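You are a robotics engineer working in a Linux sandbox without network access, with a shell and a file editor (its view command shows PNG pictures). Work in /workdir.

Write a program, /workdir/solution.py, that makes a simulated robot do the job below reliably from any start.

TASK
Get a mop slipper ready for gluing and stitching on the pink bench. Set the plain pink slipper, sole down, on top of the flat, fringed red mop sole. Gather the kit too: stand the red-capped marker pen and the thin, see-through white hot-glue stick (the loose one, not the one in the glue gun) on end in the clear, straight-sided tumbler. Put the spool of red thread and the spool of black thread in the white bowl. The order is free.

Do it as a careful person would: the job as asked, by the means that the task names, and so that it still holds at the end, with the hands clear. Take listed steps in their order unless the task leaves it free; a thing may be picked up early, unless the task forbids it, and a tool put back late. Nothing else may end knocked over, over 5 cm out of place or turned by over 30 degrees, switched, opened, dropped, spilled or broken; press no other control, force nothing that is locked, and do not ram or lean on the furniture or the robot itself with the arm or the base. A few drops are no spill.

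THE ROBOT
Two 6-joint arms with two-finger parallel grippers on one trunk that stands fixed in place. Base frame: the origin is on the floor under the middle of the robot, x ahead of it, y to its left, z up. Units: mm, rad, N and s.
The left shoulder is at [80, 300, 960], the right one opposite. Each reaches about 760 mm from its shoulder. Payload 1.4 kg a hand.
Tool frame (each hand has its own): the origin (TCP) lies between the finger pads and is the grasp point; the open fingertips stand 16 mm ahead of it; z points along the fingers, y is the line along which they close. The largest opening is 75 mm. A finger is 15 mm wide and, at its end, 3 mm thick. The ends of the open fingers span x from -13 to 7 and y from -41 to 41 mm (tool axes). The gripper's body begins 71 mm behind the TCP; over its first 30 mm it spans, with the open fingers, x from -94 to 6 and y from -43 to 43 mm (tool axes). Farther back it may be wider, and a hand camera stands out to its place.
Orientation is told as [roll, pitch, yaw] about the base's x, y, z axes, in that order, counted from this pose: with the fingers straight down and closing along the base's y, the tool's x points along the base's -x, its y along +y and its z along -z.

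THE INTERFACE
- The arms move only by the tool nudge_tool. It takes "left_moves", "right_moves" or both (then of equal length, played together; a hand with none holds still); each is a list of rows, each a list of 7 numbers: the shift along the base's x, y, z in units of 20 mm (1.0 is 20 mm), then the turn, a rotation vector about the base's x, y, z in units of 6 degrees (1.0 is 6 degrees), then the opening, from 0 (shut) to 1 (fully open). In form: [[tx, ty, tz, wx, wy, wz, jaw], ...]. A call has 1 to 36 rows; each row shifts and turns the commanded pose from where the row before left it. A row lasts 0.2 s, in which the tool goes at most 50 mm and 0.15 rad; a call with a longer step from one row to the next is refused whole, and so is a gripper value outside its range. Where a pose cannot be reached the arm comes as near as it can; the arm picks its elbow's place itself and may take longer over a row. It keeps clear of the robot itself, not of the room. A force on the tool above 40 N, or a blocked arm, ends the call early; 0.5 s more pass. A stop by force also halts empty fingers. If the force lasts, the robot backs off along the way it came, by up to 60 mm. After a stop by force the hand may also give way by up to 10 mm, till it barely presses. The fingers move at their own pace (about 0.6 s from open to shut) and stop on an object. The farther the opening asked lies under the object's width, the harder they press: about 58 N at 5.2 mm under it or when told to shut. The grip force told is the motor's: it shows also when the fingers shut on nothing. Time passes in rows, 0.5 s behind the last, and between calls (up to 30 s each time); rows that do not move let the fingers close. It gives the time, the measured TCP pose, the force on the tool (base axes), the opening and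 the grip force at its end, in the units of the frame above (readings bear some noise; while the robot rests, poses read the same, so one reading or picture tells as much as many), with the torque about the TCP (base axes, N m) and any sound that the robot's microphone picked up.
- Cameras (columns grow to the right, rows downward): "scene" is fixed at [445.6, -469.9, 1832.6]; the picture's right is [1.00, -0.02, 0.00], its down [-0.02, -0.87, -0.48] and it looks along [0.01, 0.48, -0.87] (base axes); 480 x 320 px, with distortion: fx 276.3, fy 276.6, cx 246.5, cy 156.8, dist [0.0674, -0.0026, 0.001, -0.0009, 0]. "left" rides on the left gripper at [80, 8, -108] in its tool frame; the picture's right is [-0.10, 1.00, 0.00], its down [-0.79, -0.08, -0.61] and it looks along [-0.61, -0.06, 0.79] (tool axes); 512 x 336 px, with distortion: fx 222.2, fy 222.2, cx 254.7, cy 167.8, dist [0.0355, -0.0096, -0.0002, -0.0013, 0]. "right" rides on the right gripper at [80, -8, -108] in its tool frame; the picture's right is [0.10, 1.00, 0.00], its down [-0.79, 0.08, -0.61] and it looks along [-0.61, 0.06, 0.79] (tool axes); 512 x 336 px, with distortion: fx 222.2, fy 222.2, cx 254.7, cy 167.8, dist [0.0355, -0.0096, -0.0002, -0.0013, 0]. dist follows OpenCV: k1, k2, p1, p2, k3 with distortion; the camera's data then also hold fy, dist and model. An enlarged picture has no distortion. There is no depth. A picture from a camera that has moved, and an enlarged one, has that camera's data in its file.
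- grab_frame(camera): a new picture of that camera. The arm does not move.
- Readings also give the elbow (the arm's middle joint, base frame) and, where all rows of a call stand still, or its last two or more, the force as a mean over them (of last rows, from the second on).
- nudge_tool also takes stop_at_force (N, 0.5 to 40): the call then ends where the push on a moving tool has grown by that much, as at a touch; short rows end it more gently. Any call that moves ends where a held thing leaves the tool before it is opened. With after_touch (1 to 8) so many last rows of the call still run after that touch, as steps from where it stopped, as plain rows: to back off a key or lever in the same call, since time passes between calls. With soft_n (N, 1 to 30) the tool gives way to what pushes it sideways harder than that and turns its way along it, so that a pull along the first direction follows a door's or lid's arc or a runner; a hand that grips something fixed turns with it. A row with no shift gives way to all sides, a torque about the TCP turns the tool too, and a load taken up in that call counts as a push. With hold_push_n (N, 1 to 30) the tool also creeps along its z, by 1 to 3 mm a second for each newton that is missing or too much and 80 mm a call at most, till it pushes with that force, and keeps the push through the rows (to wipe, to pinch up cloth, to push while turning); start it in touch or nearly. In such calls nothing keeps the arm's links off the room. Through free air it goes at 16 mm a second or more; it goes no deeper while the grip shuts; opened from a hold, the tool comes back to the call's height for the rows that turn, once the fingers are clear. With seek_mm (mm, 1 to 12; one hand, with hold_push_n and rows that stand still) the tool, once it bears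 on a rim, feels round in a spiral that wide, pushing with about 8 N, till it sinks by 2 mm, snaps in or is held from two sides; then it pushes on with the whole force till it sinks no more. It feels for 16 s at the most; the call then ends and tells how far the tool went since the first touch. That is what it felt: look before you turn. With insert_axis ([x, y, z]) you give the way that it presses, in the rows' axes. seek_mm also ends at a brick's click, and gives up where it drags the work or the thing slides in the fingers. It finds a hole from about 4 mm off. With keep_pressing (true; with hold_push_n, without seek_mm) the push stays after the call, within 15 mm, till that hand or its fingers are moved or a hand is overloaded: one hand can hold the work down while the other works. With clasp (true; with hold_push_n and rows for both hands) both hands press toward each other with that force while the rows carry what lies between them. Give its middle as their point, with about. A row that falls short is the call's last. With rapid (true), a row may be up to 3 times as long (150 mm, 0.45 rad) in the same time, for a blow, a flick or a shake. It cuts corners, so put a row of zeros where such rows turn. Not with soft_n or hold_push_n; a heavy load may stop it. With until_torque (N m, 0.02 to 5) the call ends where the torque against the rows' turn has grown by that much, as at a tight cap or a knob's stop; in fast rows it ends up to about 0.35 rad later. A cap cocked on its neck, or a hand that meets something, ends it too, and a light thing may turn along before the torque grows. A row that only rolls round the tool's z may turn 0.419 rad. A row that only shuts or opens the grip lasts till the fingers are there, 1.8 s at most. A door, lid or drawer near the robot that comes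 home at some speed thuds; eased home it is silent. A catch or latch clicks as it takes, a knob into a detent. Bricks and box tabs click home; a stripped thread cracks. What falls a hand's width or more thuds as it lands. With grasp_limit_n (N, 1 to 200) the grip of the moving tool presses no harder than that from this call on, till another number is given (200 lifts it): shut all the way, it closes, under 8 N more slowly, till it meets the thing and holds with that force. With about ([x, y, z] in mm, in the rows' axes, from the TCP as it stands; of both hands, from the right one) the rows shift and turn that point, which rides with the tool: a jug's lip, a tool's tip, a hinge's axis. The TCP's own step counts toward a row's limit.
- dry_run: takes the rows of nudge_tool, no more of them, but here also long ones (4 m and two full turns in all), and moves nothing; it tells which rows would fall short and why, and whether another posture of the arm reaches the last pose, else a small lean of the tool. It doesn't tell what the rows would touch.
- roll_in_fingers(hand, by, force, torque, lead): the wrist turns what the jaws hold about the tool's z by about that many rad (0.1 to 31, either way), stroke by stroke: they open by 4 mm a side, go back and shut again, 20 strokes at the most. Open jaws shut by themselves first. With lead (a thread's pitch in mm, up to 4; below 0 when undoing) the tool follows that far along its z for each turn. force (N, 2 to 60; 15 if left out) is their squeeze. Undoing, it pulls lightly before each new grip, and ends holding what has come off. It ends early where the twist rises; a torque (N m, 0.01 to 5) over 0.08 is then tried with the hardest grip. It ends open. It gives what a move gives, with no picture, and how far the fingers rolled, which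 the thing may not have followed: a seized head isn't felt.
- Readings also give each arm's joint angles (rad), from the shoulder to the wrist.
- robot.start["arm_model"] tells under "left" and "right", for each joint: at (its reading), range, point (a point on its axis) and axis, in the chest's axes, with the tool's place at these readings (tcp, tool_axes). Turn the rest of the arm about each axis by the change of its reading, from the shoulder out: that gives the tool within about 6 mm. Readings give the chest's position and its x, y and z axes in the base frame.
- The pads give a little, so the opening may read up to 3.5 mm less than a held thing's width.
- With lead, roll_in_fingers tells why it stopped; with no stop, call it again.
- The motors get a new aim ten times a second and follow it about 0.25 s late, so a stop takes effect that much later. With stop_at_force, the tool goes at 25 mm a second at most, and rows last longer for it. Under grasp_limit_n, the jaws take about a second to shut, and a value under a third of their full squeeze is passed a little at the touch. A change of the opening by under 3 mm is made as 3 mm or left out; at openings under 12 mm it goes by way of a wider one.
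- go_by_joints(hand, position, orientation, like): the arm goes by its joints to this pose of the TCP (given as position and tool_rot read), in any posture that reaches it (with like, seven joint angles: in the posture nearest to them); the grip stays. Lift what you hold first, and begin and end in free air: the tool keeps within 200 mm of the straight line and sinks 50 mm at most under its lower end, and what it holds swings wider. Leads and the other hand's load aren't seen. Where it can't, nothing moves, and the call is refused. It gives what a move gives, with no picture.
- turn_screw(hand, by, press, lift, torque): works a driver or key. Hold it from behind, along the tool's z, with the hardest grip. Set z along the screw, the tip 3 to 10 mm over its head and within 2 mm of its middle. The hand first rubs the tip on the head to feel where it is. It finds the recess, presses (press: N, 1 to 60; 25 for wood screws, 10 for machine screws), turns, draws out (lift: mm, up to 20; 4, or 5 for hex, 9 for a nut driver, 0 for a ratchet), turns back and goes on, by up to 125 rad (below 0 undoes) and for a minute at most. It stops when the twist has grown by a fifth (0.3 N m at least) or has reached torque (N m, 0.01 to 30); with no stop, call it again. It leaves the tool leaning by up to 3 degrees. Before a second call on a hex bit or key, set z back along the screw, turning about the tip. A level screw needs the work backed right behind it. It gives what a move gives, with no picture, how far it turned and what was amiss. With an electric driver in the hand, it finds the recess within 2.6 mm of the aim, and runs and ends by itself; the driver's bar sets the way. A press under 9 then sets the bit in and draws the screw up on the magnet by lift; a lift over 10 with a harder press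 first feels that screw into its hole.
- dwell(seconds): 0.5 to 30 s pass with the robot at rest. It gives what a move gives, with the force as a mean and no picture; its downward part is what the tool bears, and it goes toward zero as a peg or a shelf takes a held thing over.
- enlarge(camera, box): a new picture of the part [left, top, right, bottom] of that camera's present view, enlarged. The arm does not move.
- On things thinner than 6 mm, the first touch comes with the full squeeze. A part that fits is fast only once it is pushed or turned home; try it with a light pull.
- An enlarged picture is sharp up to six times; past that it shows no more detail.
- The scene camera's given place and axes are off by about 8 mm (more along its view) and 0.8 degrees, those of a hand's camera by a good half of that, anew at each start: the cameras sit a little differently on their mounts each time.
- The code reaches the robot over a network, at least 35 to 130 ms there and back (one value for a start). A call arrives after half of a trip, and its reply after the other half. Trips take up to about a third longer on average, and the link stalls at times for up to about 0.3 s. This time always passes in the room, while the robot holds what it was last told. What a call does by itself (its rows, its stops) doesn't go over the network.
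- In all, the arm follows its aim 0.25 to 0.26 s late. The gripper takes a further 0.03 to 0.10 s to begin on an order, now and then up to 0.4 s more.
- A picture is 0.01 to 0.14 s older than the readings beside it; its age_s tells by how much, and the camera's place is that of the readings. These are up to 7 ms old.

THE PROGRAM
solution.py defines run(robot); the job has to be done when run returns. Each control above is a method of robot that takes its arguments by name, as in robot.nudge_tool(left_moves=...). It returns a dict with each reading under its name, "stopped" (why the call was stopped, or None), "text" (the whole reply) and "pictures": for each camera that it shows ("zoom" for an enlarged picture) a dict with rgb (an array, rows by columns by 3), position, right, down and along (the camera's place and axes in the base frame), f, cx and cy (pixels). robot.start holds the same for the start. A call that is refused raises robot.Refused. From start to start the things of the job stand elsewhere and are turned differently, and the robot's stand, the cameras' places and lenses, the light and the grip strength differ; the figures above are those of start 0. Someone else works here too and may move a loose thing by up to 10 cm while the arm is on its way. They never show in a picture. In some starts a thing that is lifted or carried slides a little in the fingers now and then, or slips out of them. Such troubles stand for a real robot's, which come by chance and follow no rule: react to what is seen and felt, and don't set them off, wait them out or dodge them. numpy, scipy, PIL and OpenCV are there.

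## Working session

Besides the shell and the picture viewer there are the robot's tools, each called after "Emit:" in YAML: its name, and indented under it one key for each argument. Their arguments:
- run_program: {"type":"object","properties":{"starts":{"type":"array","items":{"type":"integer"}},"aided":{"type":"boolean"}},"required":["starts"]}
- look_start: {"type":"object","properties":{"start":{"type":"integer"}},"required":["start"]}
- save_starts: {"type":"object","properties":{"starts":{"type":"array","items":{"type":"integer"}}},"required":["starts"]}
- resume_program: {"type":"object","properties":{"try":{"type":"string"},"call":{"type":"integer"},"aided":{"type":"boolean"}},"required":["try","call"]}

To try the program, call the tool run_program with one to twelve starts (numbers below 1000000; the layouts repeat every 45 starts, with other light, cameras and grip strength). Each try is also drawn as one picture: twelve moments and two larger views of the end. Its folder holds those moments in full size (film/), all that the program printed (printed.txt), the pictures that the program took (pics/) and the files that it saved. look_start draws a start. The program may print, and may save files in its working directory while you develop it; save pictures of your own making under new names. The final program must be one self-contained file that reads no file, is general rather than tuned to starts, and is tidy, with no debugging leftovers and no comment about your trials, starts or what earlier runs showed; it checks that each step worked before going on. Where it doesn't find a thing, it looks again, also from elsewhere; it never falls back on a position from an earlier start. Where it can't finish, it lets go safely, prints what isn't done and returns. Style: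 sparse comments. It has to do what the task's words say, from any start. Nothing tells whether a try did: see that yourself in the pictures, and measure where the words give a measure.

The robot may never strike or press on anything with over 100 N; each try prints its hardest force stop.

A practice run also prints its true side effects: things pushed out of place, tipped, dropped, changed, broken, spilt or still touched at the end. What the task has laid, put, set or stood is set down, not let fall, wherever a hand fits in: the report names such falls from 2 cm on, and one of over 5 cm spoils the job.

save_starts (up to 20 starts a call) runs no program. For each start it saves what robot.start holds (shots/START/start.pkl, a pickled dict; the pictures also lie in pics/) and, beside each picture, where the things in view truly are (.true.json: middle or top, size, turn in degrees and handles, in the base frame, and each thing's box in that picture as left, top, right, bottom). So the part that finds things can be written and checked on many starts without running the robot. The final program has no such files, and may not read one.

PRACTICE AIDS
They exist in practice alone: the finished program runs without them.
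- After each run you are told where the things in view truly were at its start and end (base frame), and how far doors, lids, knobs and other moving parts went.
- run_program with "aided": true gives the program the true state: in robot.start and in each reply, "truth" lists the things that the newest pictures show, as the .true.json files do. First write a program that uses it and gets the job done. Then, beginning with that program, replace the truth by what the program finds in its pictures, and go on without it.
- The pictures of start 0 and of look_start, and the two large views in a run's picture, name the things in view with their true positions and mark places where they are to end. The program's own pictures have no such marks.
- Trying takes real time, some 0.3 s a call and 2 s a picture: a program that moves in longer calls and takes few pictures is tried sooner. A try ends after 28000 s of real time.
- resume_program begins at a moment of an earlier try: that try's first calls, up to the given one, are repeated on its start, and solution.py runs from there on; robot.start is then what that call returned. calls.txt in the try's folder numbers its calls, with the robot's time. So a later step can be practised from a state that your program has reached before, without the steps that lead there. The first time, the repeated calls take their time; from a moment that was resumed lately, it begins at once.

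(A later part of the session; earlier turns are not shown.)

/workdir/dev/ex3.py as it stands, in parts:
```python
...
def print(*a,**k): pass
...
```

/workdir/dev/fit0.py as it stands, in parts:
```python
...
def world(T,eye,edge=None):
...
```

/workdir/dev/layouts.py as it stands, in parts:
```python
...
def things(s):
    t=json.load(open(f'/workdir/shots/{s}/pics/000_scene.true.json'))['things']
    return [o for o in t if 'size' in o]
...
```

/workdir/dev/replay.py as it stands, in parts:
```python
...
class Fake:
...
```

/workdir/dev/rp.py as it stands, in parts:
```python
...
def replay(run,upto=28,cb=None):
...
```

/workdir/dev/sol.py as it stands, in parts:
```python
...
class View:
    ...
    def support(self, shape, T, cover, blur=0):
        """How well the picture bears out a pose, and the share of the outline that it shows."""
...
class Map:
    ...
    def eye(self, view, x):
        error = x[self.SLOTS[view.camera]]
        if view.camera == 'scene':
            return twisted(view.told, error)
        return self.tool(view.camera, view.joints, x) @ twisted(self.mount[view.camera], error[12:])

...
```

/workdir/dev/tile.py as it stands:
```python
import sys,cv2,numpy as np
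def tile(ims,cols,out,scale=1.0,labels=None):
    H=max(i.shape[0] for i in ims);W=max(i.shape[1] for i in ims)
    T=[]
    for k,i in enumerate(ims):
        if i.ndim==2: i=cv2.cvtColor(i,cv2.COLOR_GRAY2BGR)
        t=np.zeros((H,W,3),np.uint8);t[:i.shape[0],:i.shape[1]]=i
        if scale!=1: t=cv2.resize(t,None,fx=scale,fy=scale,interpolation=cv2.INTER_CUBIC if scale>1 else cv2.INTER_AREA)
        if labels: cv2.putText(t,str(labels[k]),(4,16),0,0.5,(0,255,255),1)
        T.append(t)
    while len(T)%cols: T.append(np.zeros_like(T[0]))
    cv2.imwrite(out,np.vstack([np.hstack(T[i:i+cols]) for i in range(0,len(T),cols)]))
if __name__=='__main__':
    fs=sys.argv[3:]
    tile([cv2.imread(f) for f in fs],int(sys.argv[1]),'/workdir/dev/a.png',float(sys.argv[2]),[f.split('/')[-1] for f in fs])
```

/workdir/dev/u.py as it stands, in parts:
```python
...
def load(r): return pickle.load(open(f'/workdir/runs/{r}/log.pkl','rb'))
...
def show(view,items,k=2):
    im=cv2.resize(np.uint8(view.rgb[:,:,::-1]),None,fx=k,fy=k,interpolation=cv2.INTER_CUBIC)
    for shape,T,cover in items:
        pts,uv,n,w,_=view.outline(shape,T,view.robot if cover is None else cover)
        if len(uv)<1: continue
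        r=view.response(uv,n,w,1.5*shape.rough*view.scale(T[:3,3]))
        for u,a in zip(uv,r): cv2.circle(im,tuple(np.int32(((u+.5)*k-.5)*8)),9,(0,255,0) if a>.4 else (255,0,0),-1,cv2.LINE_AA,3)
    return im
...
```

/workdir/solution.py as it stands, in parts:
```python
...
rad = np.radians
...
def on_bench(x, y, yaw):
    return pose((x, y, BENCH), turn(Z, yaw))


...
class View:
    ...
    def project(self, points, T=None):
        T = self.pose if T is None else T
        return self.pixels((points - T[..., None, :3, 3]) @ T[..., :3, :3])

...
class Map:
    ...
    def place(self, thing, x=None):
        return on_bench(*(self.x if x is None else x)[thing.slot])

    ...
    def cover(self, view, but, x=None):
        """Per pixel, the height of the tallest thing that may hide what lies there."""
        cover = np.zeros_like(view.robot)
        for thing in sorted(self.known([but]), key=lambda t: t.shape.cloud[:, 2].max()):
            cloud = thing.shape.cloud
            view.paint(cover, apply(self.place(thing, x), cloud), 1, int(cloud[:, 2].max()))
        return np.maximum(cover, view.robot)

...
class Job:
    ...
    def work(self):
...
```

```bash
cd /workdir; cat src/c_vision.py; cat dev/wd.py
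```

```text
# ---------------------------------------------------------------- seeing

def gripper_parts(gap):
    """Corners and padding of the fingers, the body and the camera, in the tool's axes."""
    finger = np.array([(7, 0, 16), (-7, 0, 16), (7, 3, 16), (-7, 3, 16), (7, 0, -65), (7, 28, -65), (-66, 0, -65),
                       (-66, 12, -65)]) + gap / 2 * Y
    body = grid((-94, 7), (-48, 48), (-58, -90)).T
    return [(finger, 0), (finger * [1, -1, 1], 0), (body, 0), (grid((-43.,), (0,), (-100, -190)).T, 38),
            (np.array([(0., 0, -112), (80, 0, -108)]), 22)]


def camera_pose(picture):
    return pose(picture['position'], np.array([picture['right'], picture['down'], picture['along']]).T)


class View:
    """One picture, with the best knowledge of where it was taken from."""

    def __init__(self, picture, camera):
        self.camera, self.rgb = camera, np.float32(picture['rgb'])
        self.told = self.pose = camera_pose(picture)
        self.f = np.array([picture['f'], picture.get('fy', picture['f'])])
        self.centre = np.array([picture['cx'], picture['cy']])
        self.dist = np.array(picture.get('dist', np.zeros(5)), float)
        self.size = np.array(self.rgb.shape[1::-1])
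        self.plain = self.joints = None
        self.robot = np.zeros(self.rgb.shape[:2], np.uint8)
        self.slopes = {}

    def pixels(self, local):
        depth = local[..., 2:]
        xy = np.where(depth > 10, local[..., :2] / np.maximum(depth, 10), 9)
        if self.dist.any():
            k1, k2, p1, p2, _ = self.dist
            x, y = xy[..., 0], xy[..., 1]
            r2 = np.minimum(x * x + y * y, 2.5)
            xy = xy * (1 + k1 * r2 + k2 * r2 * r2 + 2 * p1 * y + 2 * p2 * x)[..., None] + r2[..., None] * [p2, p1]
        return xy * self.f + self.centre

    def project(self, points, T=None):
        T = self.pose if T is None else T
        return self.pixels((points - T[..., None, :3, 3]) @ T[..., :3, :3])

    def scale(self, point):
        return self.f[0] / max((point - self.pose[:3, 3]) @ self.pose[:3, 2], 50)

    def inside(self, uv):
        return ((uv > 3) & (uv < self.size - 4)).all(-1)

    @staticmethod
    def sample(image, uv):
        if not uv.size:
            return np.zeros(uv.shape[:-1] + image.shape[2:], image.dtype)
        maps = np.float32(uv).reshape(-1, uv.shape[-2], 2)
        values = cv2.remap(image, maps, None, cv2.INTER_LINEAR, borderMode=cv2.BORDER_CONSTANT)
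        return values.reshape(uv.shape[:-1] + image.shape[2:])

    def tint(self, points):
        """The redness and the brightness of the picture at some points, as multiples of the bench's."""
        colour = self.sample(self.rgb, self.project(points)) / self.plain + 1e-3
        return colour[:, 0] / colour[:, 1:].mean(1), colour.max(1)

    def paint(self, image, points, padding, value):
        ahead = points[(points - self.pose[:3, 3]) @ self.pose[:3, 2] > 12]
        if len(ahead):
            hull = cv2.convexHull(np.int32(self.project(ahead).clip(-3000, 3000)))
            cv2.fillConvexPoly(image, hull, value)
            cv2.polylines(image, [hull], True, value, int(2 * padding * self.scale(ahead.mean(0))) + 3)

    def edges(self, shape, T):
        """The edge points of a shape: their places, pixels, normals in the picture and colour steps."""
        eye = apply(inv(T), self.pose[:3, 3])[0]
        points, tangents, weights = shape.edges(eye)
        points = apply(T, points)
        uv = self.project(points)
        along = unit(self.project(points + .2 * tangents @ T[:3, :3].T) - uv)
        steep = not shape.steepness or eye[2] - shape.height > shape.steepness * norm(eye[:2])
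        lit = steep & (points[:, 2] > BENCH + shape.shadow)
        return points[lit], uv[lit], along[lit, ::-1] * [1, -1], weights[lit]

    def shows(self, points, uv, cover):
        against_bench = unit(self.pose[:3, 3] - points)[:, 2] > .15
        return self.inside(uv) & against_bench & (self.sample(cover, uv) <= np.clip(points[:, 2] - BENCH, 0, 250))

    def response(self, uv, normals, weights, blur):
        """The share of the expected colour step that is found across each edge point."""
        blur = round(max(blur, .8) * 2.5) / 2.5
        if blur not in self.slopes:
            smooth = cv2.GaussianBlur(self.rgb, (0, 0), blur) / self.plain
            gain = np.sqrt(2 * np.pi * (blur ** 2 + 1)) / 8
            self.slopes = dict(list(self.slopes.items())[-1:])
            self.slopes[blur] = [cv2.Sobel(smooth, -1, dx, 1 - dx, scale=gain) for dx in (1, 0)]
        return sum(np.einsum('...kc,kc->...k', self.sample(slope, uv), np.float32(weights * normals[:, [i]]))
                   for i, slope in enumerate(self.slopes[blur]))

    def outline(self, shape, T, cover):
        """The edge points of a shape that this view should show, and how many it has in all."""
        points, uv, normals, weights = self.edges(shape, T)
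        shown = self.shows(points, uv, cover)
        return points[shown], uv[shown], normals[shown], weights[shown], len(points)

    def support(self, shape, T, cover, blur=0):
        """How well the picture bears out a pose, and the share of the outline that it shows."""
        points, uv, normals, weights, count = self.outline(shape, T, cover)
        # One side of a thin thing is no different from any other straight edge.
        if len(points) < 4 or (shape.radius < 5 and norm(normals.mean(0)) > .7):
            return 0.0, 0.0
        found = self.response(uv, normals, weights, max(blur, 1.5 * shape.rough) * self.scale(T[:3, 3]))
        return agreement(found).mean(), len(points) / count

    def match(self, shape, T, cover, window):
        """Nearest true edges: model points, pixels per mm of motion, offsets in pixels, and their spread."""
        points, uv, normals, weights, _ = self.outline(shape, T, cover)
        if len(points) < 4:
            return np.zeros((0, 3)), np.zeros((0, 3)), np.zeros(0), np.zeros(0)
        rough = shape.rough * self.scale(T[:3, 3])
        window = window + rough
        offsets = np.linspace(-window, window, 21)
        found = self.response(uv + offsets[:, None, None] * normals, normals, weights, max(rough, window / 5))
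        peak = (found[1:-1] >= found[:-2]) & (found[1:-1] > found[2:])
        best = 1 + np.argmax(peak * np.minimum(found, 1.2)[1:-1] * np.exp(-(offsets[1:-1, None] / window) ** 2), 0)
        a, b, c = (found[best + k, np.arange(len(uv))] for k in (-1, 0, 1))
        offset = offsets[best] + window / 20 * (a - c) / np.minimum(a - 2 * b + c, -1e-6)
        slope = np.stack([((self.project(points + axis) - uv) * normals).sum(1) for axis in np.eye(3)], 1)
        good = (b > .25) & (b >= a) & (b > c)
        return points[good], slope[good], offset[good], np.hypot(.5, rough) / np.minimum(b[good] / .6, 1)

    def guesses(self, shape, spots, cover, count=3):
        """The (x, y, yaw) among the spots at which the shape fits the picture best."""
        middle = spots + Z * shape.cloud[:, 2].mean()
        spots = spots[self.inside(self.project(middle))]
        if shape.seed and len(spots):
            height, colour = shape.seed
            tinted = (cv2.GaussianBlur(self.rgb, (0, 0), 1) / self.plain - PLAIN) @ contrast(colour, PLAIN) > .3
            column, row = np.int32(self.project(spots + height * Z).round().clip(0, self.size - 1)).T
            spots = spots[(tinted | ((cover > height) & (cover < 254)))[row, column]]
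        found = []
        blocks = (spots[:, :2] // (.25 * (self.pose[2, 3] - BENCH) + 30)) @ [1, 100]
        for block in np.unique(blocks):
            some = spots[blocks == block]
            middle = some.mean(0)
            moves = np.float32((some - middle) @ self.pose[:3, :3])[:, None]
            scores = np.zeros((len(shape.yaws), len(some)))
            for k, yaw in enumerate(shape.yaws):
                points, _, normals, weights = self.edges(shape, pose(middle, turn(Z, yaw)))
                if len(points) < 8:
                    continue
                uv = self.pixels(np.float32(apply(inv(self.pose), points)) + moves)
                shown = self.shows(points, uv, cover)
                votes = agreement(self.response(uv, normals, weights, .45 * shape.step * self.scale(middle)))
                scores[k] = (votes * shown).sum(1) / (.7 * shown.sum(1) + .3 * len(points))
            found.append(np.c_[scores.max(0), some[:, :2], shape.yaws[scores.argmax(0)]])
        found = np.vstack(found + [np.zeros((0, 4))])
        best = []
        while len(found) and len(best) < count:
            best.append(found[found[:, 0].argmax()])
            found = found[norm(found[:, 1:3] - best[-1][1:3], axis=1) > 4 * shape.step]
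        return [b for b in best if b[0] > .25]


def agreement(response):
    return np.clip(response / .55, -1, 1) * np.clip(2.2 - .4 * np.abs(response), .3, 1)


def fingertip(bright, near):
    """The pixel at the top of the dark finger in a window round the expected one."""
    corner = np.int32(near) - 26
    window = cv2.resize(bright[corner[1]:corner[1] + 70, corner[0]:corner[0] + 52], None, fx=4, fy=4,
                        interpolation=cv2.INTER_CUBIC)
    level = np.percentile(window, [5, 60]) @ [.7, .3]
    for _ in range(2):
        dark = cv2.morphologyEx(np.uint8(window < level), cv2.MORPH_OPEN, np.ones((5, 5)))
        count, labels, stats, _ = cv2.connectedComponentsWithStats(dark)
        if count < 2:
            return near + 100
        rows, columns = np.nonzero(labels == 1 + stats[1:, cv2.CC_STAT_AREA].argmax())
        top = rows.min()
        middle = int(columns[rows < top + 10].mean())
        behind = window[max(0, top - 14):max(1, top - 6), max(0, middle - 10):middle + 10]
        level = (np.median(behind) + np.median(window[rows, columns][rows < top + 50])) / 2
    return corner + (np.c_[columns, rows][rows < top + 12].mean(0) + .5) / 4 - .5


def robust_step(J, offset, spread, information, deviation, window):
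    """One Gauss-Newton step against a Gaussian prior, with stray edges weighed down."""
    step = np.zeros(len(deviation))
    for width in (window, window / 2, window / 4):
        weight = 1 / (1 + ((offset - J @ step) / np.maximum(spread, width)) ** 2) / (2.5 * spread) ** 2
        H = information + J.T @ (J * weight[:, None])
        step = np.linalg.solve(H, J.T @ (weight * offset) - information @ deviation)
    return step, H


def twist_rows(points, slope, pivot):
    return np.c_[slope, np.cross(points - pivot, slope)]


def polish(shape, T, freedom, views, covers, pivot=None):
    """Refines a pose within some twists (columns, one spread each). Gives its support and the pose."""
    pivot = T[:3, 3] if pivot is None else pivot
    deviation, now = np.zeros(freedom.shape[1]), T
    for window in (1.5 * shape.step, shape.step, 2, 1.5):
        matches = [v.match(shape, now, c, max(2, window * v.scale(pivot))) for v, c in zip(views, covers)]
        points, slope, offset, spread = map(np.concatenate, zip(*matches))
        J = twist_rows(points, slope, pivot) @ freedom
        deviation += robust_step(J, offset, spread, np.eye(len(deviation)), deviation, window)[0]
        twist = freedom @ deviation
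        now = shifted(about(T, pivot, turn(twist[3:])), twist[:3])
    support, share = np.array([v.support(shape, now, c) for v, c in zip(views, covers)]).T
    return support @ share / max(share.sum() + .12, .6) * min(share.max() / .35, 1), now


class Thing:
    def __init__(self, name, slot):
        self.name, self.slot, self.shape = name, slice(slot, slot + 3), SHAPES[name][0]
        self.proof = {'glue stick': .68, 'tumbler': .36}.get(name, .55)     # the support that a sighting needs
        self.known = False      # it lies in the open and its place is in the map
        self.stowed = None      # its pose in the bowl or the tumbler, from the middle of that vessel
        self.witnesses = set()  # the cameras (and fingers) that have found it at its last place
        self.phantoms = []      # places where it only seemed to be
        self.strokes = []       # places from which a hand has set out to draw it nearer
        self.done = self.doubted = False
        self.tries = self.searches = 0

    @property
    def confirmed(self):
        return len(self.witnesses) > 1


class Map:
    """One Kalman filter over the places of the things and the errors of the cameras and arms."""
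    SLOTS = {'scene': slice(0, 6), 'left': slice(6, 24), 'right': slice(24, 42)}
    # Per arm: six joint offsets, three more that show only at full stretch, a shift, and its camera's twist.
    ARM_SPREAD = np.r_[rad([.4, .2, .15, 3, 2, 2.6, 1.3, .7, .7]), 1, 1, 1, 4.5, 4.5, 4.5, rad([.4, .4, .4])]
    JITTER = {'scene': np.r_[.1, .1, .1, rad([.01] * 3)], 'hand': np.r_[1.2, 1.2, 1.2, rad([.3] * 3)]}
    UNKNOWN = np.array([15, 15, .3])

    def __init__(self, start):
        self.things = {name: Thing(name, 42 + 3 * k) for k, name in enumerate(SHAPES)}
        self.x = np.zeros(42 + 3 * len(SHAPES))
        for hand, side in SIDE.items():
            self.x[self.SLOTS[hand]][6:9] = rad([.7 * side, 1.0, -.2])
        self.P = np.diag(np.r_[9, 9, 13, rad([.7] * 3), self.ARM_SPREAD, self.ARM_SPREAD,
                               np.tile(self.UNKNOWN, len(SHAPES))] ** 2)
        self.mount = {h: inv(read_pose(start, h)) @ camera_pose(start['pictures'][h]) for h in SIDE}
        self.home = {h: ik(h, read_pose(start, h))[0] for h in SIDE}
        self.front = 420.0      # the bench's near edge

    def known(self, but=()):
        return [t for t in self.things.values() if t.known and t not in but]

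    def place(self, thing, x=None):
        return on_bench(*(self.x if x is None else x)[thing.slot])

    def contents(self, vessel):
        clouds = [apply(t.stowed, t.shape.cloud) for t in self.things.values()
                  if t.stowed is not None and GOALS[t.name] == vessel.name]
        return np.vstack(clouds + [np.zeros((0, 3))]) + self.place(vessel)[:3, 3]

    def put(self, thing, shape, place, spread):
        thing.shape, thing.known, thing.searches = shape, True, 0
        if norm(place[:2, 3] - self.x[thing.slot][:2]) > 15:
            thing.doubted, thing.witnesses = False, set()
        self.x[thing.slot] = *place[:2, 3], np.arctan2(place[1, 0], place[0, 0])
        self.P[thing.slot, :] = self.P[:, thing.slot] = 0
        self.loosen(thing, spread)

    def tie(self, thing, view):
        """Lets the place of a thing just found share the errors of the camera that found it."""
        ray = self.place(thing)[:3, 3] - view.pose[:3, 3]
        level = np.eye(2, 3) - np.outer(ray[:2] / ray[2], Z)
        F = np.eye(len(self.x))
        F[thing.slot][:2] += twist_rows(ray, level, 0) @ self.eye_slopes(view, self.x)
        self.P = F @ self.P @ F.T

    def lose(self, thing):
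        thing.known = False
        if thing.tries and not thing.confirmed:
            thing.phantoms.append(self.place(thing)[:3, 3])

    def loosen(self, thing, mm):
< truncated lines 282-288 >
...3, 3]
        J = jacobian(hand, q + fixed + hidden) * np.repeat([1, 750], 3)[:, None]
        Jt = np.swapaxes(J, -1, -2)
        evened = np.linalg.solve(Jt @ J + 160 * np.eye(6), Jt[..., :3] @ (at[0] - at[1] + error[9:12])[:, None])[..., 0]
        evened = (evened - hidden) * .17 / np.maximum(norm(evened - hidden, axis=-1, keepdims=True), .17)
        return fixed + hidden + evened + sag(q) - sag(home)

    def tool(self, hand, q, x=None):
        """Where the fingers truly are when the joints read q."""
        return fk(hand, q + self.offsets(hand, q, self.x if x is None else x))

    def joints(self, hand, T, rounds=4):
        """The readings at which the fingers truly are at T, and the reach left over in mm."""
        true, spare = ik(hand, T)
        q = true - self.x[self.SLOTS[hand]][:6]
        for _ in range(rounds):
            q = true - self.offsets(hand, bent(q, .12), self.x)
        return bent(q, .03), np.minimum(spare, 64 * q[..., 2] * np.abs(q[..., 2]))

    def eye(self, view, x):
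        error = x[self.SLOTS[view.camera]]
        if view.camera == 'scene':
            return twisted(view.told, error)
        return self.tool(view.camera, view.joints, x) @ twisted(self.mount[view.camera], error[12:])

    def eye_slopes(self, view, x):
        A, T = np.zeros((6, len(x))), self.eye(view, x)
        for k in range(len(x))[self.SLOTS[view.camera]]:
            A[:, k] = twist_between(T, self.eye(view, x + 1e-4 * (np.arange(len(x)) == k))) / 1e-4
        return A

    def cover(self, view, but, x=None):
        """Per pixel, the height of the tallest thing that may hide what lies there."""
        cover = np.zeros_like(view.robot)
        for thing in sorted(self.known([but]), key=lambda t: t.shape.cloud[:, 2].max()):
            cloud = thing.shape.cloud
            view.paint(cover, apply(self.place(thing, x), cloud), 1, int(cloud[:, 2].max()))
        return np.maximum(cover, view.robot)

    def rough_turns(self, view, covariance):
        """Twists of a poorly known camera that bring the outlines near their edges."""
        blank = np.zeros_like(view.robot)
        parts = [view.outline(t.shape, self.place(t), blank) for t in self.known()]
        points, _, normals, weights = (np.concatenate(p) for p in list(zip(*parts))[:4])
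        if len(points) < 20:
            return [np.zeros(6)]
        rng = np.random.default_rng(0)

        def scores(twists, blur):
            uv = view.project(points, twisted(view.pose, twists))
            return (agreement(view.response(uv, normals, weights, blur)) * (view.sample(view.robot, uv) == 0)).sum(1)

        twists = [rng.multivariate_normal(np.zeros(6), width * covariance, 2500) for width in (1, 2, 3, 5)]
        twists = np.vstack([some[np.argsort(-scores(some, 6))[:24]] for some in twists])
        for share, blur in ((.5, 6), (.3, 4), (.2, 3), (.12, 2), (.06, 2)):
            tries = twists[:, None] + share * rng.multivariate_normal(np.zeros(6), covariance, (len(twists), 60))
            found = scores(tries.reshape(-1, 6), blur).reshape(len(twists), -1)
            twists = tries[np.arange(len(twists)), found.argmax(1)][np.argsort(-found.max(1))[:len(twists) // 2]]
        return twists

    def adjust(self, view, things, covariance, start, windows):
        n = len(self.x)
        information, deviation = np.linalg.inv(covariance), start
        A = np.c_[self.eye_slopes(view, self.x), np.eye(6)]
        H, covers = information, None
        for window in windows + (None,):
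            x = self.x + deviation[:n]
            view.pose = twisted(self.eye(view, x), deviation[n:])
            covers = covers or {t: self.cover(view, t, x) for t in things}
            if window is None or not things:
                break
            rows = []
            for thing in things:
                T = self.place(thing, x)
                points, slope, offset, spread = view.match(thing.shape, T, covers[thing], window)
                J = -twist_rows(points, slope, view.pose[:3, 3]) @ A
                J[:, thing.slot] = twist_rows(points, slope, T[:3, 3])[:, [0, 1, 5]] * [1, 1, len(thing.shape.yaws) > 1]
                rows.append((J, offset, spread))
            step, H = robust_step(*map(np.concatenate, zip(*rows)), information, deviation, window)
            deviation = deviation + step
        return deviation, H, {t: view.support(t.shape, self.place(t, x), covers[t]) for t in things}

    def fuse(self, view):
        """Takes a picture into the map. Gives each known thing's support and shown share."""
        n = len(self.x)
        for thing in self.known():
            self.loosen(thing, .3)
        covariance = np.zeros((n + 6, n + 6))
        covariance[:n, :n] = self.P
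        covariance[n:, n:] = np.diag(self.JITTER['scene' if view.camera == 'scene' else 'hand'] ** 2)
        view.pose = self.eye(view, self.x)
        A = np.c_[self.eye_slopes(view, self.x), np.eye(6)]
        # A shift that all the things share looks like the opposite shift of the camera.
        for thing in self.known():
            A[:2, thing.slot] = -np.eye(2, 3) / len(self.known())
        doubt = A @ covariance @ A.T
        starts = [np.zeros(n + 6)]
        if view.camera != 'scene' and np.sqrt(np.diag(doubt) @ np.repeat([1, 400 ** 2], 3)) > 10 and self.known():
            starts = [covariance @ A.T @ np.linalg.solve(doubt, twist) for twist in self.rough_turns(view, doubt)]
        fits = [self.adjust(view, self.known(), covariance, start, (8, 5, 3, 2)) for start in starts]
        deviation, _, seen = max(fits, key=lambda fit: sum(s * share for s, share in fit[2].values()))
        good = [t for t, (support, share) in seen.items() if support > min(.5, t.proof) and share > .2]
        deviation, H, better = self.adjust(view, good, covariance, deviation * bool(good), (3, 2, 2))
        self.x = self.x + deviation[:n]
        self.P = np.linalg.inv(H)[:n, :n]
        for thing in good:
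            thing.witnesses.add(view.camera)
        return {**seen, **better}

    def fuse_fingertips(self, views, gap):
        """Fixes a hand camera's place on its mount by where the open fingertips show."""
        view = views[0]
        slots = np.arange(len(self.x))[self.SLOTS[view.camera]][12:]
        tips = np.array([(3.9, side * (gap / 2 + 1.75), 13.4) for side in (-1, 1)])

        def expected(twist):
            return view.project(tips, twisted(self.mount[view.camera], twist)).ravel()

        bright = np.max([v.rgb.max(2) for v in views], 0)
        now = expected(self.x[slots])
        miss = np.concatenate([fingertip(bright, uv) for uv in now.reshape(2, 2)]) - now
        H = np.zeros((4, len(self.x)))
        H[:, slots] = np.array([(expected(self.x[slots] + 1e-4 * e) - now) / 1e-4 for e in np.eye(6)]).T
        S = np.linalg.inv(H @ self.P @ H.T + .6 ** 2 * np.eye(4))
        if miss @ S @ miss < 25:
            gain = self.P @ H.T @ S
            self.x, self.P = self.x + gain @ miss, self.P - gain @ H @ self.P

    def find_front(self, view):
        """Finds the bench's near edge, where the picture brightens most along x."""
        xs = np.arange(420, 540, 2)
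        uv = view.project(grid(xs, np.arange(-450, 500, 15), (BENCH,)).T.reshape(len(xs), -1, 3))
        light = np.median(view.sample(view.rgb[..., 0], uv), 1)
        self.front = xs[np.argmax(light[6:] - light[:-6]) + 3]

    def overlaps(self, thing, shape, place):
        cloud = apply(on_bench(*place), shape.cloud[::3])
        for other in self.known([thing]):
            if {thing.name, other.name} == {'slipper', 'mop sole'}:
                continue
            low = other.shape.cloud[other.shape.cloud[:, 2] < cloud[:, 2].max() - BENCH + other.shape.rest + 8]
            hull = cv2.convexHull(np.float32(apply(self.place(other), low)[:, :2]))
            if np.mean([cv2.pointPolygonTest(hull, tuple(p), True) > 2 for p in cloud[:, :2]]) > .25:
                return True
        return False

    def search(self, thing, views, within, but=()):
        """The best (support, shape, place) for a thing within some distance of its last place, some points apart."""
        covers = [self.cover(view, thing) for view in views]
        best = (0.0, None, None)
        for shape in SHAPES[thing.name]:
            spots = grid(np.arange(self.front - 4, 860, shape.step), np.arange(-570, 640, shape.step), (BENCH,)).T
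            spots = spots[norm(spots[:, :2] - self.x[thing.slot][:2], axis=1) < within]
            for point in but:
                spots = spots[norm(spots - point, axis=1) > 30]
            if thing.name == 'slipper':
                mop = self.things['mop sole']
                on_mop = mop.known & (norm(spots[:, :2] - self.x[mop.slot][:2], axis=1) < 75)
                spots = spots[on_mop == bool(shape.rest)]
            guesses = [g for view, cover in zip(views, covers) for g in view.guesses(shape, spots, cover)]
            guesses = [g for g in sorted(guesses, key=lambda g: -g[0]) if not self.overlaps(thing, shape, g[1:])]
            guesses = [g[1:] for g in guesses[:4]]
            if isinstance(shape, Convex):
                guesses += [g + np.pi * Z for g in guesses[:1]]
            freedom = np.eye(6)[:, [0, 1, 5]] * self.UNKNOWN * [1, 1, len(shape.yaws) > 1]
            for guess in guesses:
                support, place = polish(shape, on_bench(*guess), freedom, views, covers)
                if support > best[0]:
                    best = (support, shape, place)
        return best

    def in_hand(self, thing, tool, grip, view):
        """The support and grip of a held pen, which may have pivoted or slid between the pads."""
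        pivot = apply(tool, 8 * Z)[0]
        freedom = np.c_[np.eye(6)[:, :3] * 3, np.r_[np.zeros((3, 2)), tool[:3, 1:3] * rad([4, 1])]]
        cover = view.robot * (view.robot == 255)
        fits = []
        for angle in rad(np.arange(-80, 81, 4)):
            T = about(tool @ grip, pivot, turn(tool[:3, 1], angle))
            support, T = polish(ON_END[thing.name], T, freedom, [view], [cover], pivot)
            fits.append((support - .15 * abs(angle), inv(tool) @ T))
        return max(fits, key=lambda fit: fit[0])

    def in_tumbler(self, thing, view):
        """The support and pose of a pen that stands in the tumbler."""
        shape, centre = ON_END[thing.name], self.place(self.things['tumbler'])[:3, 3]
        # The rim and the walls are left out, and so is the marker's lower half, which reflections hide.
        cover = np.maximum(view.robot, 60 * (thing.name == 'marker'))
        rim = view.project(arc(110, 34.5, 0, np.pi, PLAIN, SMOKY)[0] + centre)
        walls = cv2.convexHull(np.int32(view.project(self.things['tumbler'].shape.cloud + centre).round()))
        for line, width in ((np.int32(rim.round()), 5), (walls, 9)):
            cv2.polylines(cover, [line], True, 255, int(width * view.scale(centre)) + 1)
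        spots = np.vstack([r * turn(Z, np.arange(n) * 2 * np.pi / n) @ X for r, n in ((0, 1), (.5, 7), (1, 20))])
        poses = []
        for foot, top in product(spots * (30 - shape.radius) + 9 * Z, spots * (33 - shape.radius) + 100 * Z):
            up = unit(top - foot)
            for way in (1, -1)[:1 + (len(shape.sections) > 1)]:
                poses.append(pose(centre + foot + shape.half * up, aligned(X, way * up)) @ pose(-shape.radius * Z))

        def extent(T):
            return np.sqrt(norm(np.diff(view.project(apply(T, np.array([X, -X]))), axis=0)))

        cap = grid(np.arange(24, 64, 3), (0,), (shape.radius,)).T

        def red_cap(T):
            return .2 * np.mean(view.tint(apply(T, cap))[0] > 1.22) if thing.name == 'marker' else 0

        poses.sort(key=lambda T: -(np.prod(view.support(shape, T, cover, 2)) + red_cap(T) / 2) * extent(T))
        fits = [polish(shape, T, np.diag([3, 3, 1, .04, .04, .04]), [view], [cover]) for T in poses[:8]]
        return max([(support + red_cap(T), T) for support, T in fits], key=lambda fit: fit[0] * extent(fit[1]))

    def in_bowl(self, thing, view):
        """The support and pose of a spool in the bowl, by the patch of its thread's colour."""
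        spots = grid(np.arange(-56, 57, 1.5), np.arange(-56, 57, 1.5), (25,)).T
        spots = spots[norm(spots[:, :2], axis=1) < 56] + self.place(self.things['bowl'])[:3, 3]
        redness, light = view.tint(spots)
        like = redness > 1.22 if thing.name == 'red spool' else (redness < .9) & (light < .42 * np.median(light))
        found = spots[like & view.shows(spots, view.project(spots), view.robot)]
        return min(len(found) / 110, 1), pose(np.median(found if len(found) else spots, 0) - 17 * Z)

    def in_place(self, thing, view, expected=False):
        """Whether a thing is seen where it belongs; a glimpse will do where it is expected."""
        goal = self.things[GOALS[thing.name]]
        if goal.name == 'mop sole':
            T = inv(self.place(goal)) @ self.place(thing)
            return goal.known and thing.known and norm(T[:2, 3]) < 25 and abs(T[1, 0]) < .2
        if thing.known or not goal.known:
            return False
        support, T = (self.in_bowl if goal.name == 'bowl' else self.in_tumbler)(thing, view)
        if support < (.65 if thing.stowed is None else .15 if expected else .42):
            return False
        thing.stowed = shifted(T, -self.place(goal)[:3, 3])
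        return True
"""world at the k-th choose of a logged run (exact replay with that run's own source)"""
from u import *
import types,replay
def world_at(run,k):
    f='/workdir/dev/w_%s_%d.pkl'%(run,k); L=load(run)
    if not os.path.exists(f):
        m=types.ModuleType('old'); exec(open(f'/workdir/runs/{run}/solution.py').read().split('# ===== development')[0],m.__dict__)
        n=[0]; ch=m.Planner.choose; S={}
        def c(self,things):
            n[0]+=1
            if n[0]==k:
                w=self.world; S.update(x=w.x,P=w.P,front=w.front,T={t.name:(t.known,t.stowed,t.done,m.SHAPES[t.name].index(t.shape),t.tries) for t in w.things.values()}); raise replay.End('ok')
            return ch(self,things)
        m.Planner.choose=c
        try: m.run(replay.Fake(L))
        except replay.End as e: print(e)
        pickle.dump(S,open(f,'wb'))
    S=pickle.load(open(f,'rb')); w=Map(L[0][2]); w.x,w.P,w.front=S['x'],S['P'],S['front']
    for n,(a,b,c,d,e) in S['T'].items():
        t=w.things[n]; t.known,t.stowed,t.done,t.shape,t.tries=a,b,c,SHAPES[n][d],e
    return w
def ms(m): return m and 'c%.1f p%s pitch%.0f tilt%.0f gap%.0f %s'%(m.cost,m.pose[:3,3].round(),np.degrees(np.arccos(-m.pose[2,2])),np.degrees(np.arcsin(m.pose[2,1])),m.gap,'' if m.haul is None else m.haul.round())
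if __name__=='__main__':
    w=world_at('049_start6309',4); p=Planner(w); t=w.things['red spool']
    print(ms(p.taking('right',t,False)),ms(p.drawing('right',t)),p.hardship(t,0))
    w.put(t,SHAPES[t.name][1],on_bench(754,-123,rad(90)),1)
    for h in SIDE: print(h,[ms(m) for m in p.grasps(h,t,2)],ms(p.taking(h,t,False)),ms(p.drawing(h,t)))
```

```bash
cd /workdir/dev; cat u.py; ls *.py; head -12 ../runs/051_start6498/notes.txt | cut -c1-200; ls ../runs/051_start6498/pics | head -30
```

```text
import sys,pickle,time,os
sys.path.insert(0,'/workdir/dev')
from sol import *
from tile import tile
np.set_printoptions(precision=2,suppress=True,linewidth=200)
def load(r): return pickle.load(open(f'/workdir/runs/{r}/log.pkl','rb'))
def pic(rep): return list(rep['pictures'].values())[0]
NAMES={'white bowl':'bowl','right-foot plain slipper':'slipper','marker pen':'marker','mop sole':'mop sole','tumbler':'tumbler','glue stick':'glue stick'}
def truths(T):
    o={}
    for t in T:
        n=NAMES.get(t['name'])
        if t['name']=='thread spool': n='spool1' if 'spool0' in o else 'spool0'
        if n: o[n]=np.r_[t['centre'][:2],rad(t['yaw'])]
    return o
def show(view,items,k=2):
    im=cv2.resize(np.uint8(view.rgb[:,:,::-1]),None,fx=k,fy=k,interpolation=cv2.INTER_CUBIC)
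    for shape,T,cover in items:
        pts,uv,n,w,_=view.outline(shape,T,view.robot if cover is None else cover)
        if len(uv)<1: continue
        r=view.response(uv,n,w,1.5*shape.rough*view.scale(T[:3,3]))
        for u,a in zip(uv,r): cv2.circle(im,tuple(np.int32(((u+.5)*k-.5)*8)),9,(0,255,0) if a>.4 else (255,0,0),-1,cv2.LINE_AA,3)
    return im
def benchcol(view):
    G=grid(np.arange(520,850,15),np.arange(-450,500,15),(BENCH,)).T
    uv=view.project(G);uv=uv[view.inside(uv)];uv=uv[view.sample(view.robot,uv)==0]
    return np.float32(np.median(view.sample(view.rgb,uv),0))
def P(p): return pose((p[0],p[1],BENCH),turn(Z,p[2]))
b1.py
c1.py
c2.py
c3.py
c4.py
c5.py
c6.py
chk.py
core0.py
d1.py
dr.py
dv.py
e1.py
e10.py
e2.py
e3.py
e4.py
e5.py
e6.py
e7.py
e8.py
e9.py
ed.py
ex1.py
ex2.py
ex3.py
ex4.py
exp_cal.py
exp_grasp.py
exp_sag.py
f.py
f2.py
fit0.py
force.py
force2.py
force3.py
g1.py
g2.py
g3.py
g4.py
g5.py
g6.py
g7.py
h1.py
k1.py
k10.py
k11.py
k12.py
k13.py
k14.py
k15.py
k16.py
k17.py
k2.py
k3.py
k4.py
k5.py
k6.py
k7.py
k8.py
k9.py
l2.py
layouts.py
lg.py
lg2.py
lg3.py
lg4.py
m1.py
m2.py
mk.py
mont.py
only.py
p1.py
p2.py
p3.py
p4.py
p5.py
q1.py
q2.py
q3.py
q4.py
q5.py
q6.py
q7.py
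q8.py
r1.py
r2.py
r3.py
r4.py
rb.py
replay.py
rp.py
rp2.py
s.py
sol.py
sol_new.py
t1.py
t2.py
t3.py
t4.py
t5.py
t6.py
t7.py
t8.py
tail.py
tile.py
tips.py
u.py
v.py
v1.py
v2.py
v3.py
v4.py
vis0.py
w1.py
w2.py
w3.py
w4.py
w5.py
w6.py
w7.py
wd.py
wd2.py
x1.py
x10.py
x11.py
x12.py
x13.py
x14.py
x2.py
x3.py
x4.py
x5.py
x6.py
x7.py
x8.py
x9.py
y1.py
y2.py
z1.py
z2.py
z3.py
  2 go [[339.7 299.3 965.2],30] ->  err [-0.9 -0.2  0.6] F [4.7, 0.4, 2.0] gap 74.9 n=None 
  3 travel [left,[235. 300. 975.]] ->  err [-3.3  0.5  0.1] gap 74.9 
  4 go [[ 337.8 -303.1  964. ],30] ->  err [-1.   0.1 -1.1] F [1.9, 0.5, 0.3] gap 74.9 n=None 
  5 travel [right,[ 235. -300.  975.]] ->  err [-1.2  0.3  0.9] gap 74.9 
 14 search [mop sole,inf] -> [0.74,S,[699.7 446.8 800. ]] 
 14 search [bowl,inf] -> [0.65,S,[596.6  41.8 800. ]] 
 14 search [slipper,inf] -> [0.75,S,[658.7 230.5 800. ]] 
 14 search [marker,inf] -> [0.88,lying,[ 530.6 -270.2  800. ]] 
 14 search [red spool,inf] -> [0.98,S,[788.6  24.2 800. ]] 
 14 search [black spool,inf] -> [0.91,S,[641.4 -75.1 800. ]] 
 14 search [tumbler,inf] -> [0.94,S,[ 784.8 -172.4  800. ]] 
 14 search [glue stick,inf] -> [0.83,lying,[529.  -95.3 800. ]] 
000_left.json
000_left.png
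000_right.json
000_right.png
000_scene.json
000_scene.png
006_scene.json
006_scene.png
007_zoom.json
007_zoom.png
008_zoom.json
008_zoom.png
009_zoom.json
009_zoom.png
010_zoom.json
010_zoom.png
011_zoom.json
011_zoom.png
012_zoom.json
012_zoom.png
013_zoom.json
013_zoom.png
014_zoom.json
014_zoom.png
017_left.json
017_left.png
019_left.json
019_left.png
022_left.json
022_left.png
```

```bash
cd /workdir/dev; cat > vw.py <<'EOF'
"""exact replay of a logged run with its own source, stopping at a call; gives the job"""
from u import *
import types,replay
def job_at(run,call):
    L=load(run)
    m=types.ModuleType('old'); exec(open(f'/workdir/runs/{run}/solution.py').read().split('# ===== development')[0],m.__dict__)
    F=replay.Fake(L[:call]); V={}
    vf=m.Job.view
    def v(self,cam,rep):
        r=vf(self,cam,rep); V[next(i for i,l in enumerate(L) if l[2] is rep)]=(r,self.world.x.copy()); return r
    m.Job.view=v
    job=m.Job(F)
    try: job.work()
    except replay.End as e: print(e)
    return m,job,V,L
if __name__=='__main__':
    m,job,V,L=job_at('051_start6498',61)
    w=job.world; t=w.things['mop sole']; print(list(V))
    ims=[]
    for i in (9,13,50,59):
        v,x=V[i]; 
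        if i<20: x=V[35][1]
        print(i,x[t.slot]*[1,1,57.3])
        im=show(v,[(t.shape,w.place(t,x),w.cover(v,t,x))],3); c=np.int32(v.project(w.place(t,x)[None,:3,3])[0]*3)
        ims.append(im[max(c[1]-260,0):,max(c[0]-400,0):][:460,:800])
    v=V[59][0]; im=show(v,[(t.shape,w.place(t),w.cover(v,t))],3); ims.append(im[c[1]-260:,c[0]-400:][:460,:800]); print(w.x[t.slot]*[1,1,57.3])
    im=show(v,[(t.shape,on_bench(701,420,rad(20)),w.cover(v,t))],3); ims.append(im[c[1]-260:,c[0]-400:][:460,:800])
    ims=[cv2.copyMakeBorder(i,0,460-i.shape[0],0,800-i.shape[1],0) for i in ims]
    cv2.imwrite('a.png',np.vstack([np.hstack(ims[i:i+2]) for i in (0,2,4)]))
EOF
cat replay.py; python3 vw.py
```

```text
"""exact replay of a logged run through dev/sol.py: python3 replay.py RUN"""
import sys,resource,pickle,time,cProfile,pstats,numpy as np
import sol
class End(Exception): pass
class Fake:
    class Refused(Exception): pass
    def __init__(s,L): s.L=L;s.i=0;s.start=L[0][2]
    def __getattr__(s,n):
        def f(**k):
            s.i+=1
            if s.i>=len(s.L) or s.L[s.i][0]!=n: raise End('%d %s'%(s.i,n))
            return s.L[s.i][2]
        return f
if __name__=='__main__':
    L=pickle.load(open(f'/workdir/runs/{sys.argv[1]}/log.pkl','rb'))
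    m0=resource.getrusage(0).ru_maxrss/1e3;p=cProfile.Profile();p.enable()
    try: sol.run(Fake(L))
    except End as e: print('end',e,len(L))
    p.disable();print('rss',m0,resource.getrusage(0).ru_maxrss/1e3)
    pstats.Stats(p).sort_stats('cumtime').print_stats('sol.py',22)
61 nudge_tool
[5, 6, 7, 8, 9, 10, 11, 12, 13, 15, 17, 19, 21, 24, 26, 28, 30, 32, 34, 35, 38, 39, 49, 50, 58, 59]
9 [ 698.44  424.56 -153.63]
13 [ 698.44  424.56 -153.63]
50 [ 698.    424.74 -153.54]
59 [ 697.96  424.71 -153.53]
[704.82 409.2   20.41]
```

View /workdir/dev/a.png

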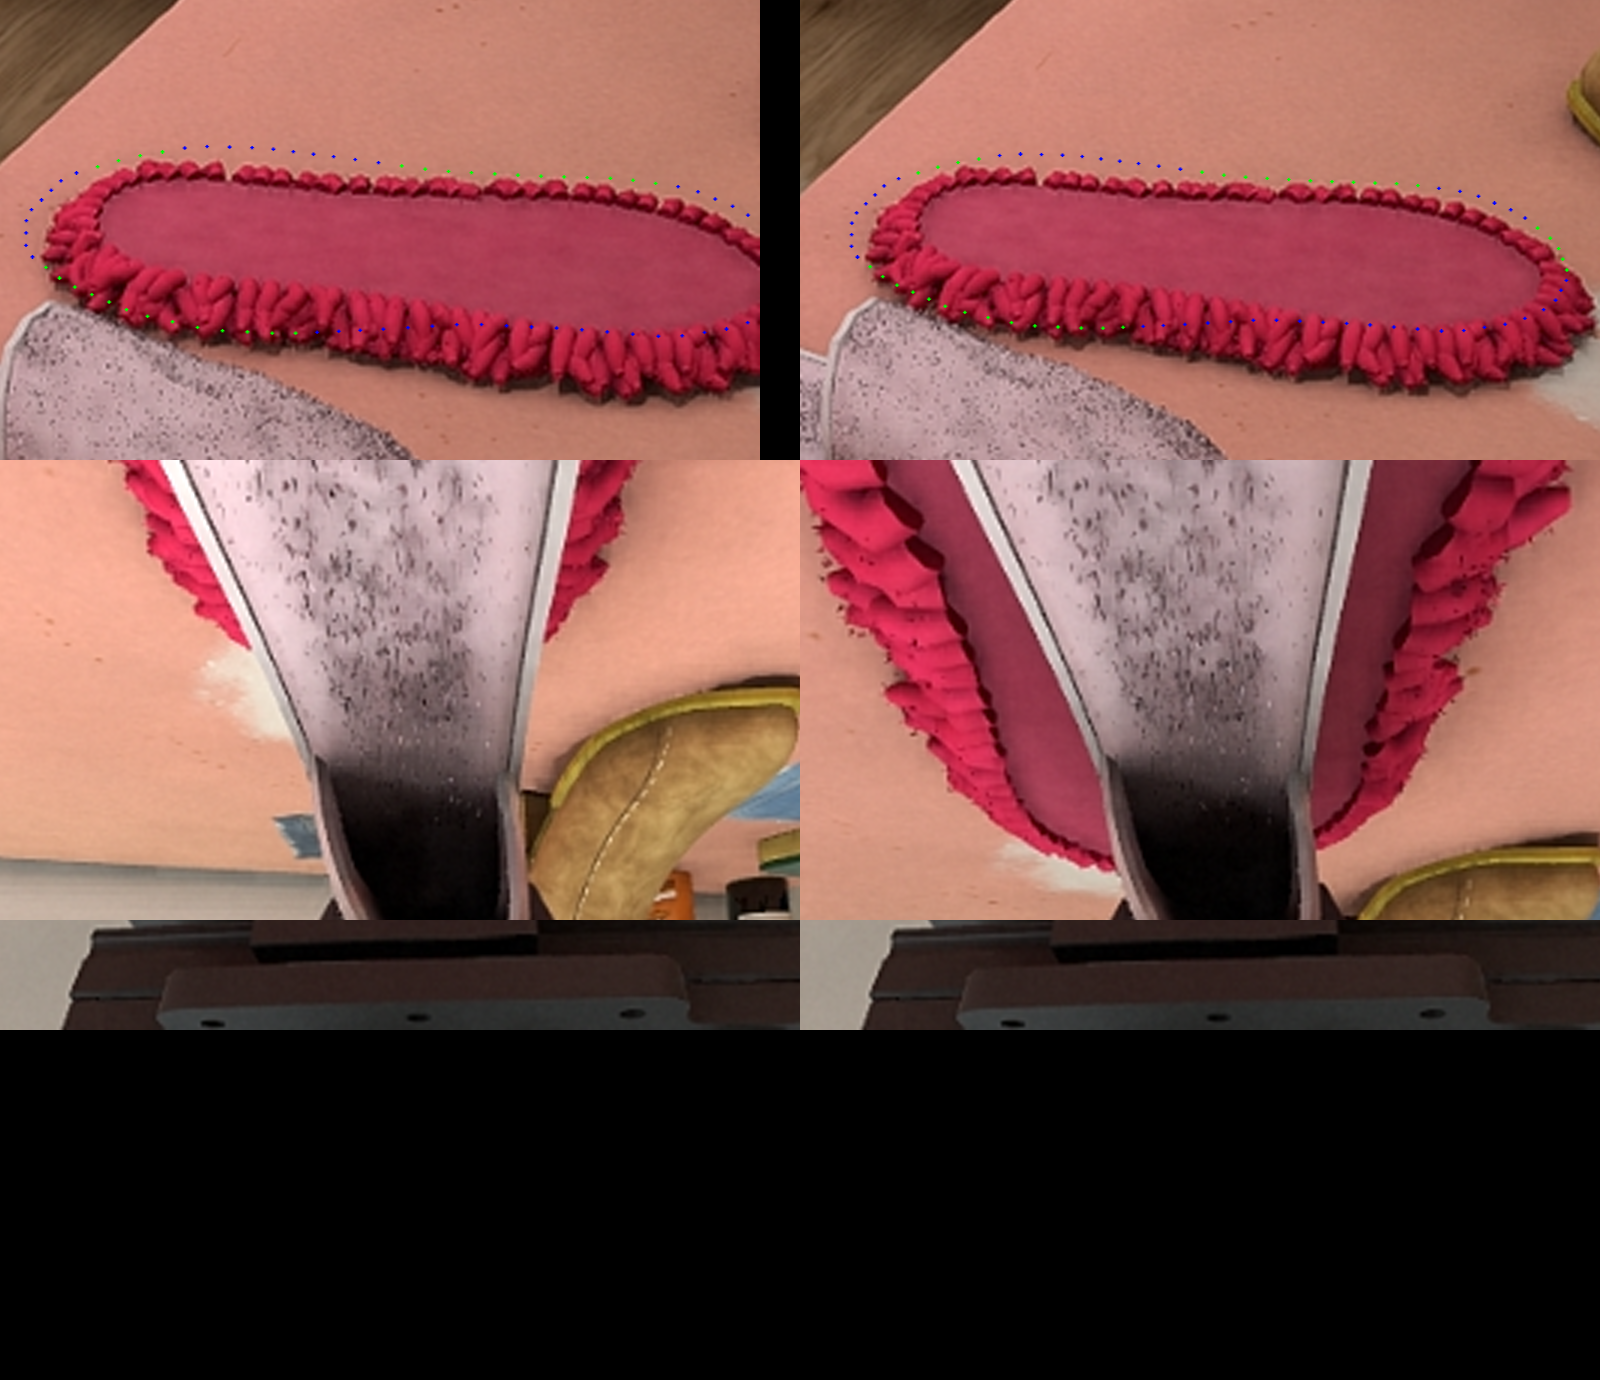

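```bash
cd /workdir/dev; cat > vw2.py <<'EOF'
from vw import *
m,job,V,L=job_at('051_start6498',61)
w=job.world; t=w.things['mop sole']
print([ (x['centre'],x['yaw'],x['size']) for x in L[58][2]['truth'] if x['name']=='mop sole'])
ims=[]
for i in (13,49,58):
    v,x=V[i]; x=V[49][1]; v.pose=w.eye(v,x)
    for T in (w.place(t,x),on_bench(701,420,rad(20)),w.place(t)):
        cv=w.cover(v,t,x); im=show(v,[(t.shape,T,cv)],2); c=np.int32(v.project(T[None,:3,3])[0]*2); print(i,T[:3,3],v.support(t.shape,T,cv))
        ims.append(im[max(c[1]-200,0):,max(c[0]-280,0):][:340,:560])
ims=[cv2.copyMakeBorder(i,0,340-i.shape[0],0,560-i.shape[1],0) for i in ims]
cv2.imwrite('a.png',np.vstack([np.hstack(ims[i:i+3]) for i in (0,3,6)]))
EOF
python3 vw2.py
```

```text
61 nudge_tool
[([701.0, 420.0, 808.0], 20.0, [322.0, 156.0, 16.0])]
13 [698.   424.74 800.  ] (np.float32(0.76334953), 1.0)
13 [701. 420. 800.] (np.float32(0.86196035), 1.0)
13 [704.82 409.2  800.  ] (np.float32(0.6300711), 1.0)
49 [698.   424.74 800.  ] (np.float32(0.7244836), 1.0)
49 [701. 420. 800.] (np.float32(0.79982007), 1.0)
49 [704.82 409.2  800.  ] (np.float32(0.6377263), 1.0)
58 [698.   424.74 800.  ] (np.float32(0.63019705), 0.6049382716049383)
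58 [701. 420. 800.] (np.float32(0.7671364), 0.6172839506172839)
58 [704.82 409.2  800.  ] (np.float32(0.9867413), 0.6296296296296297)
```

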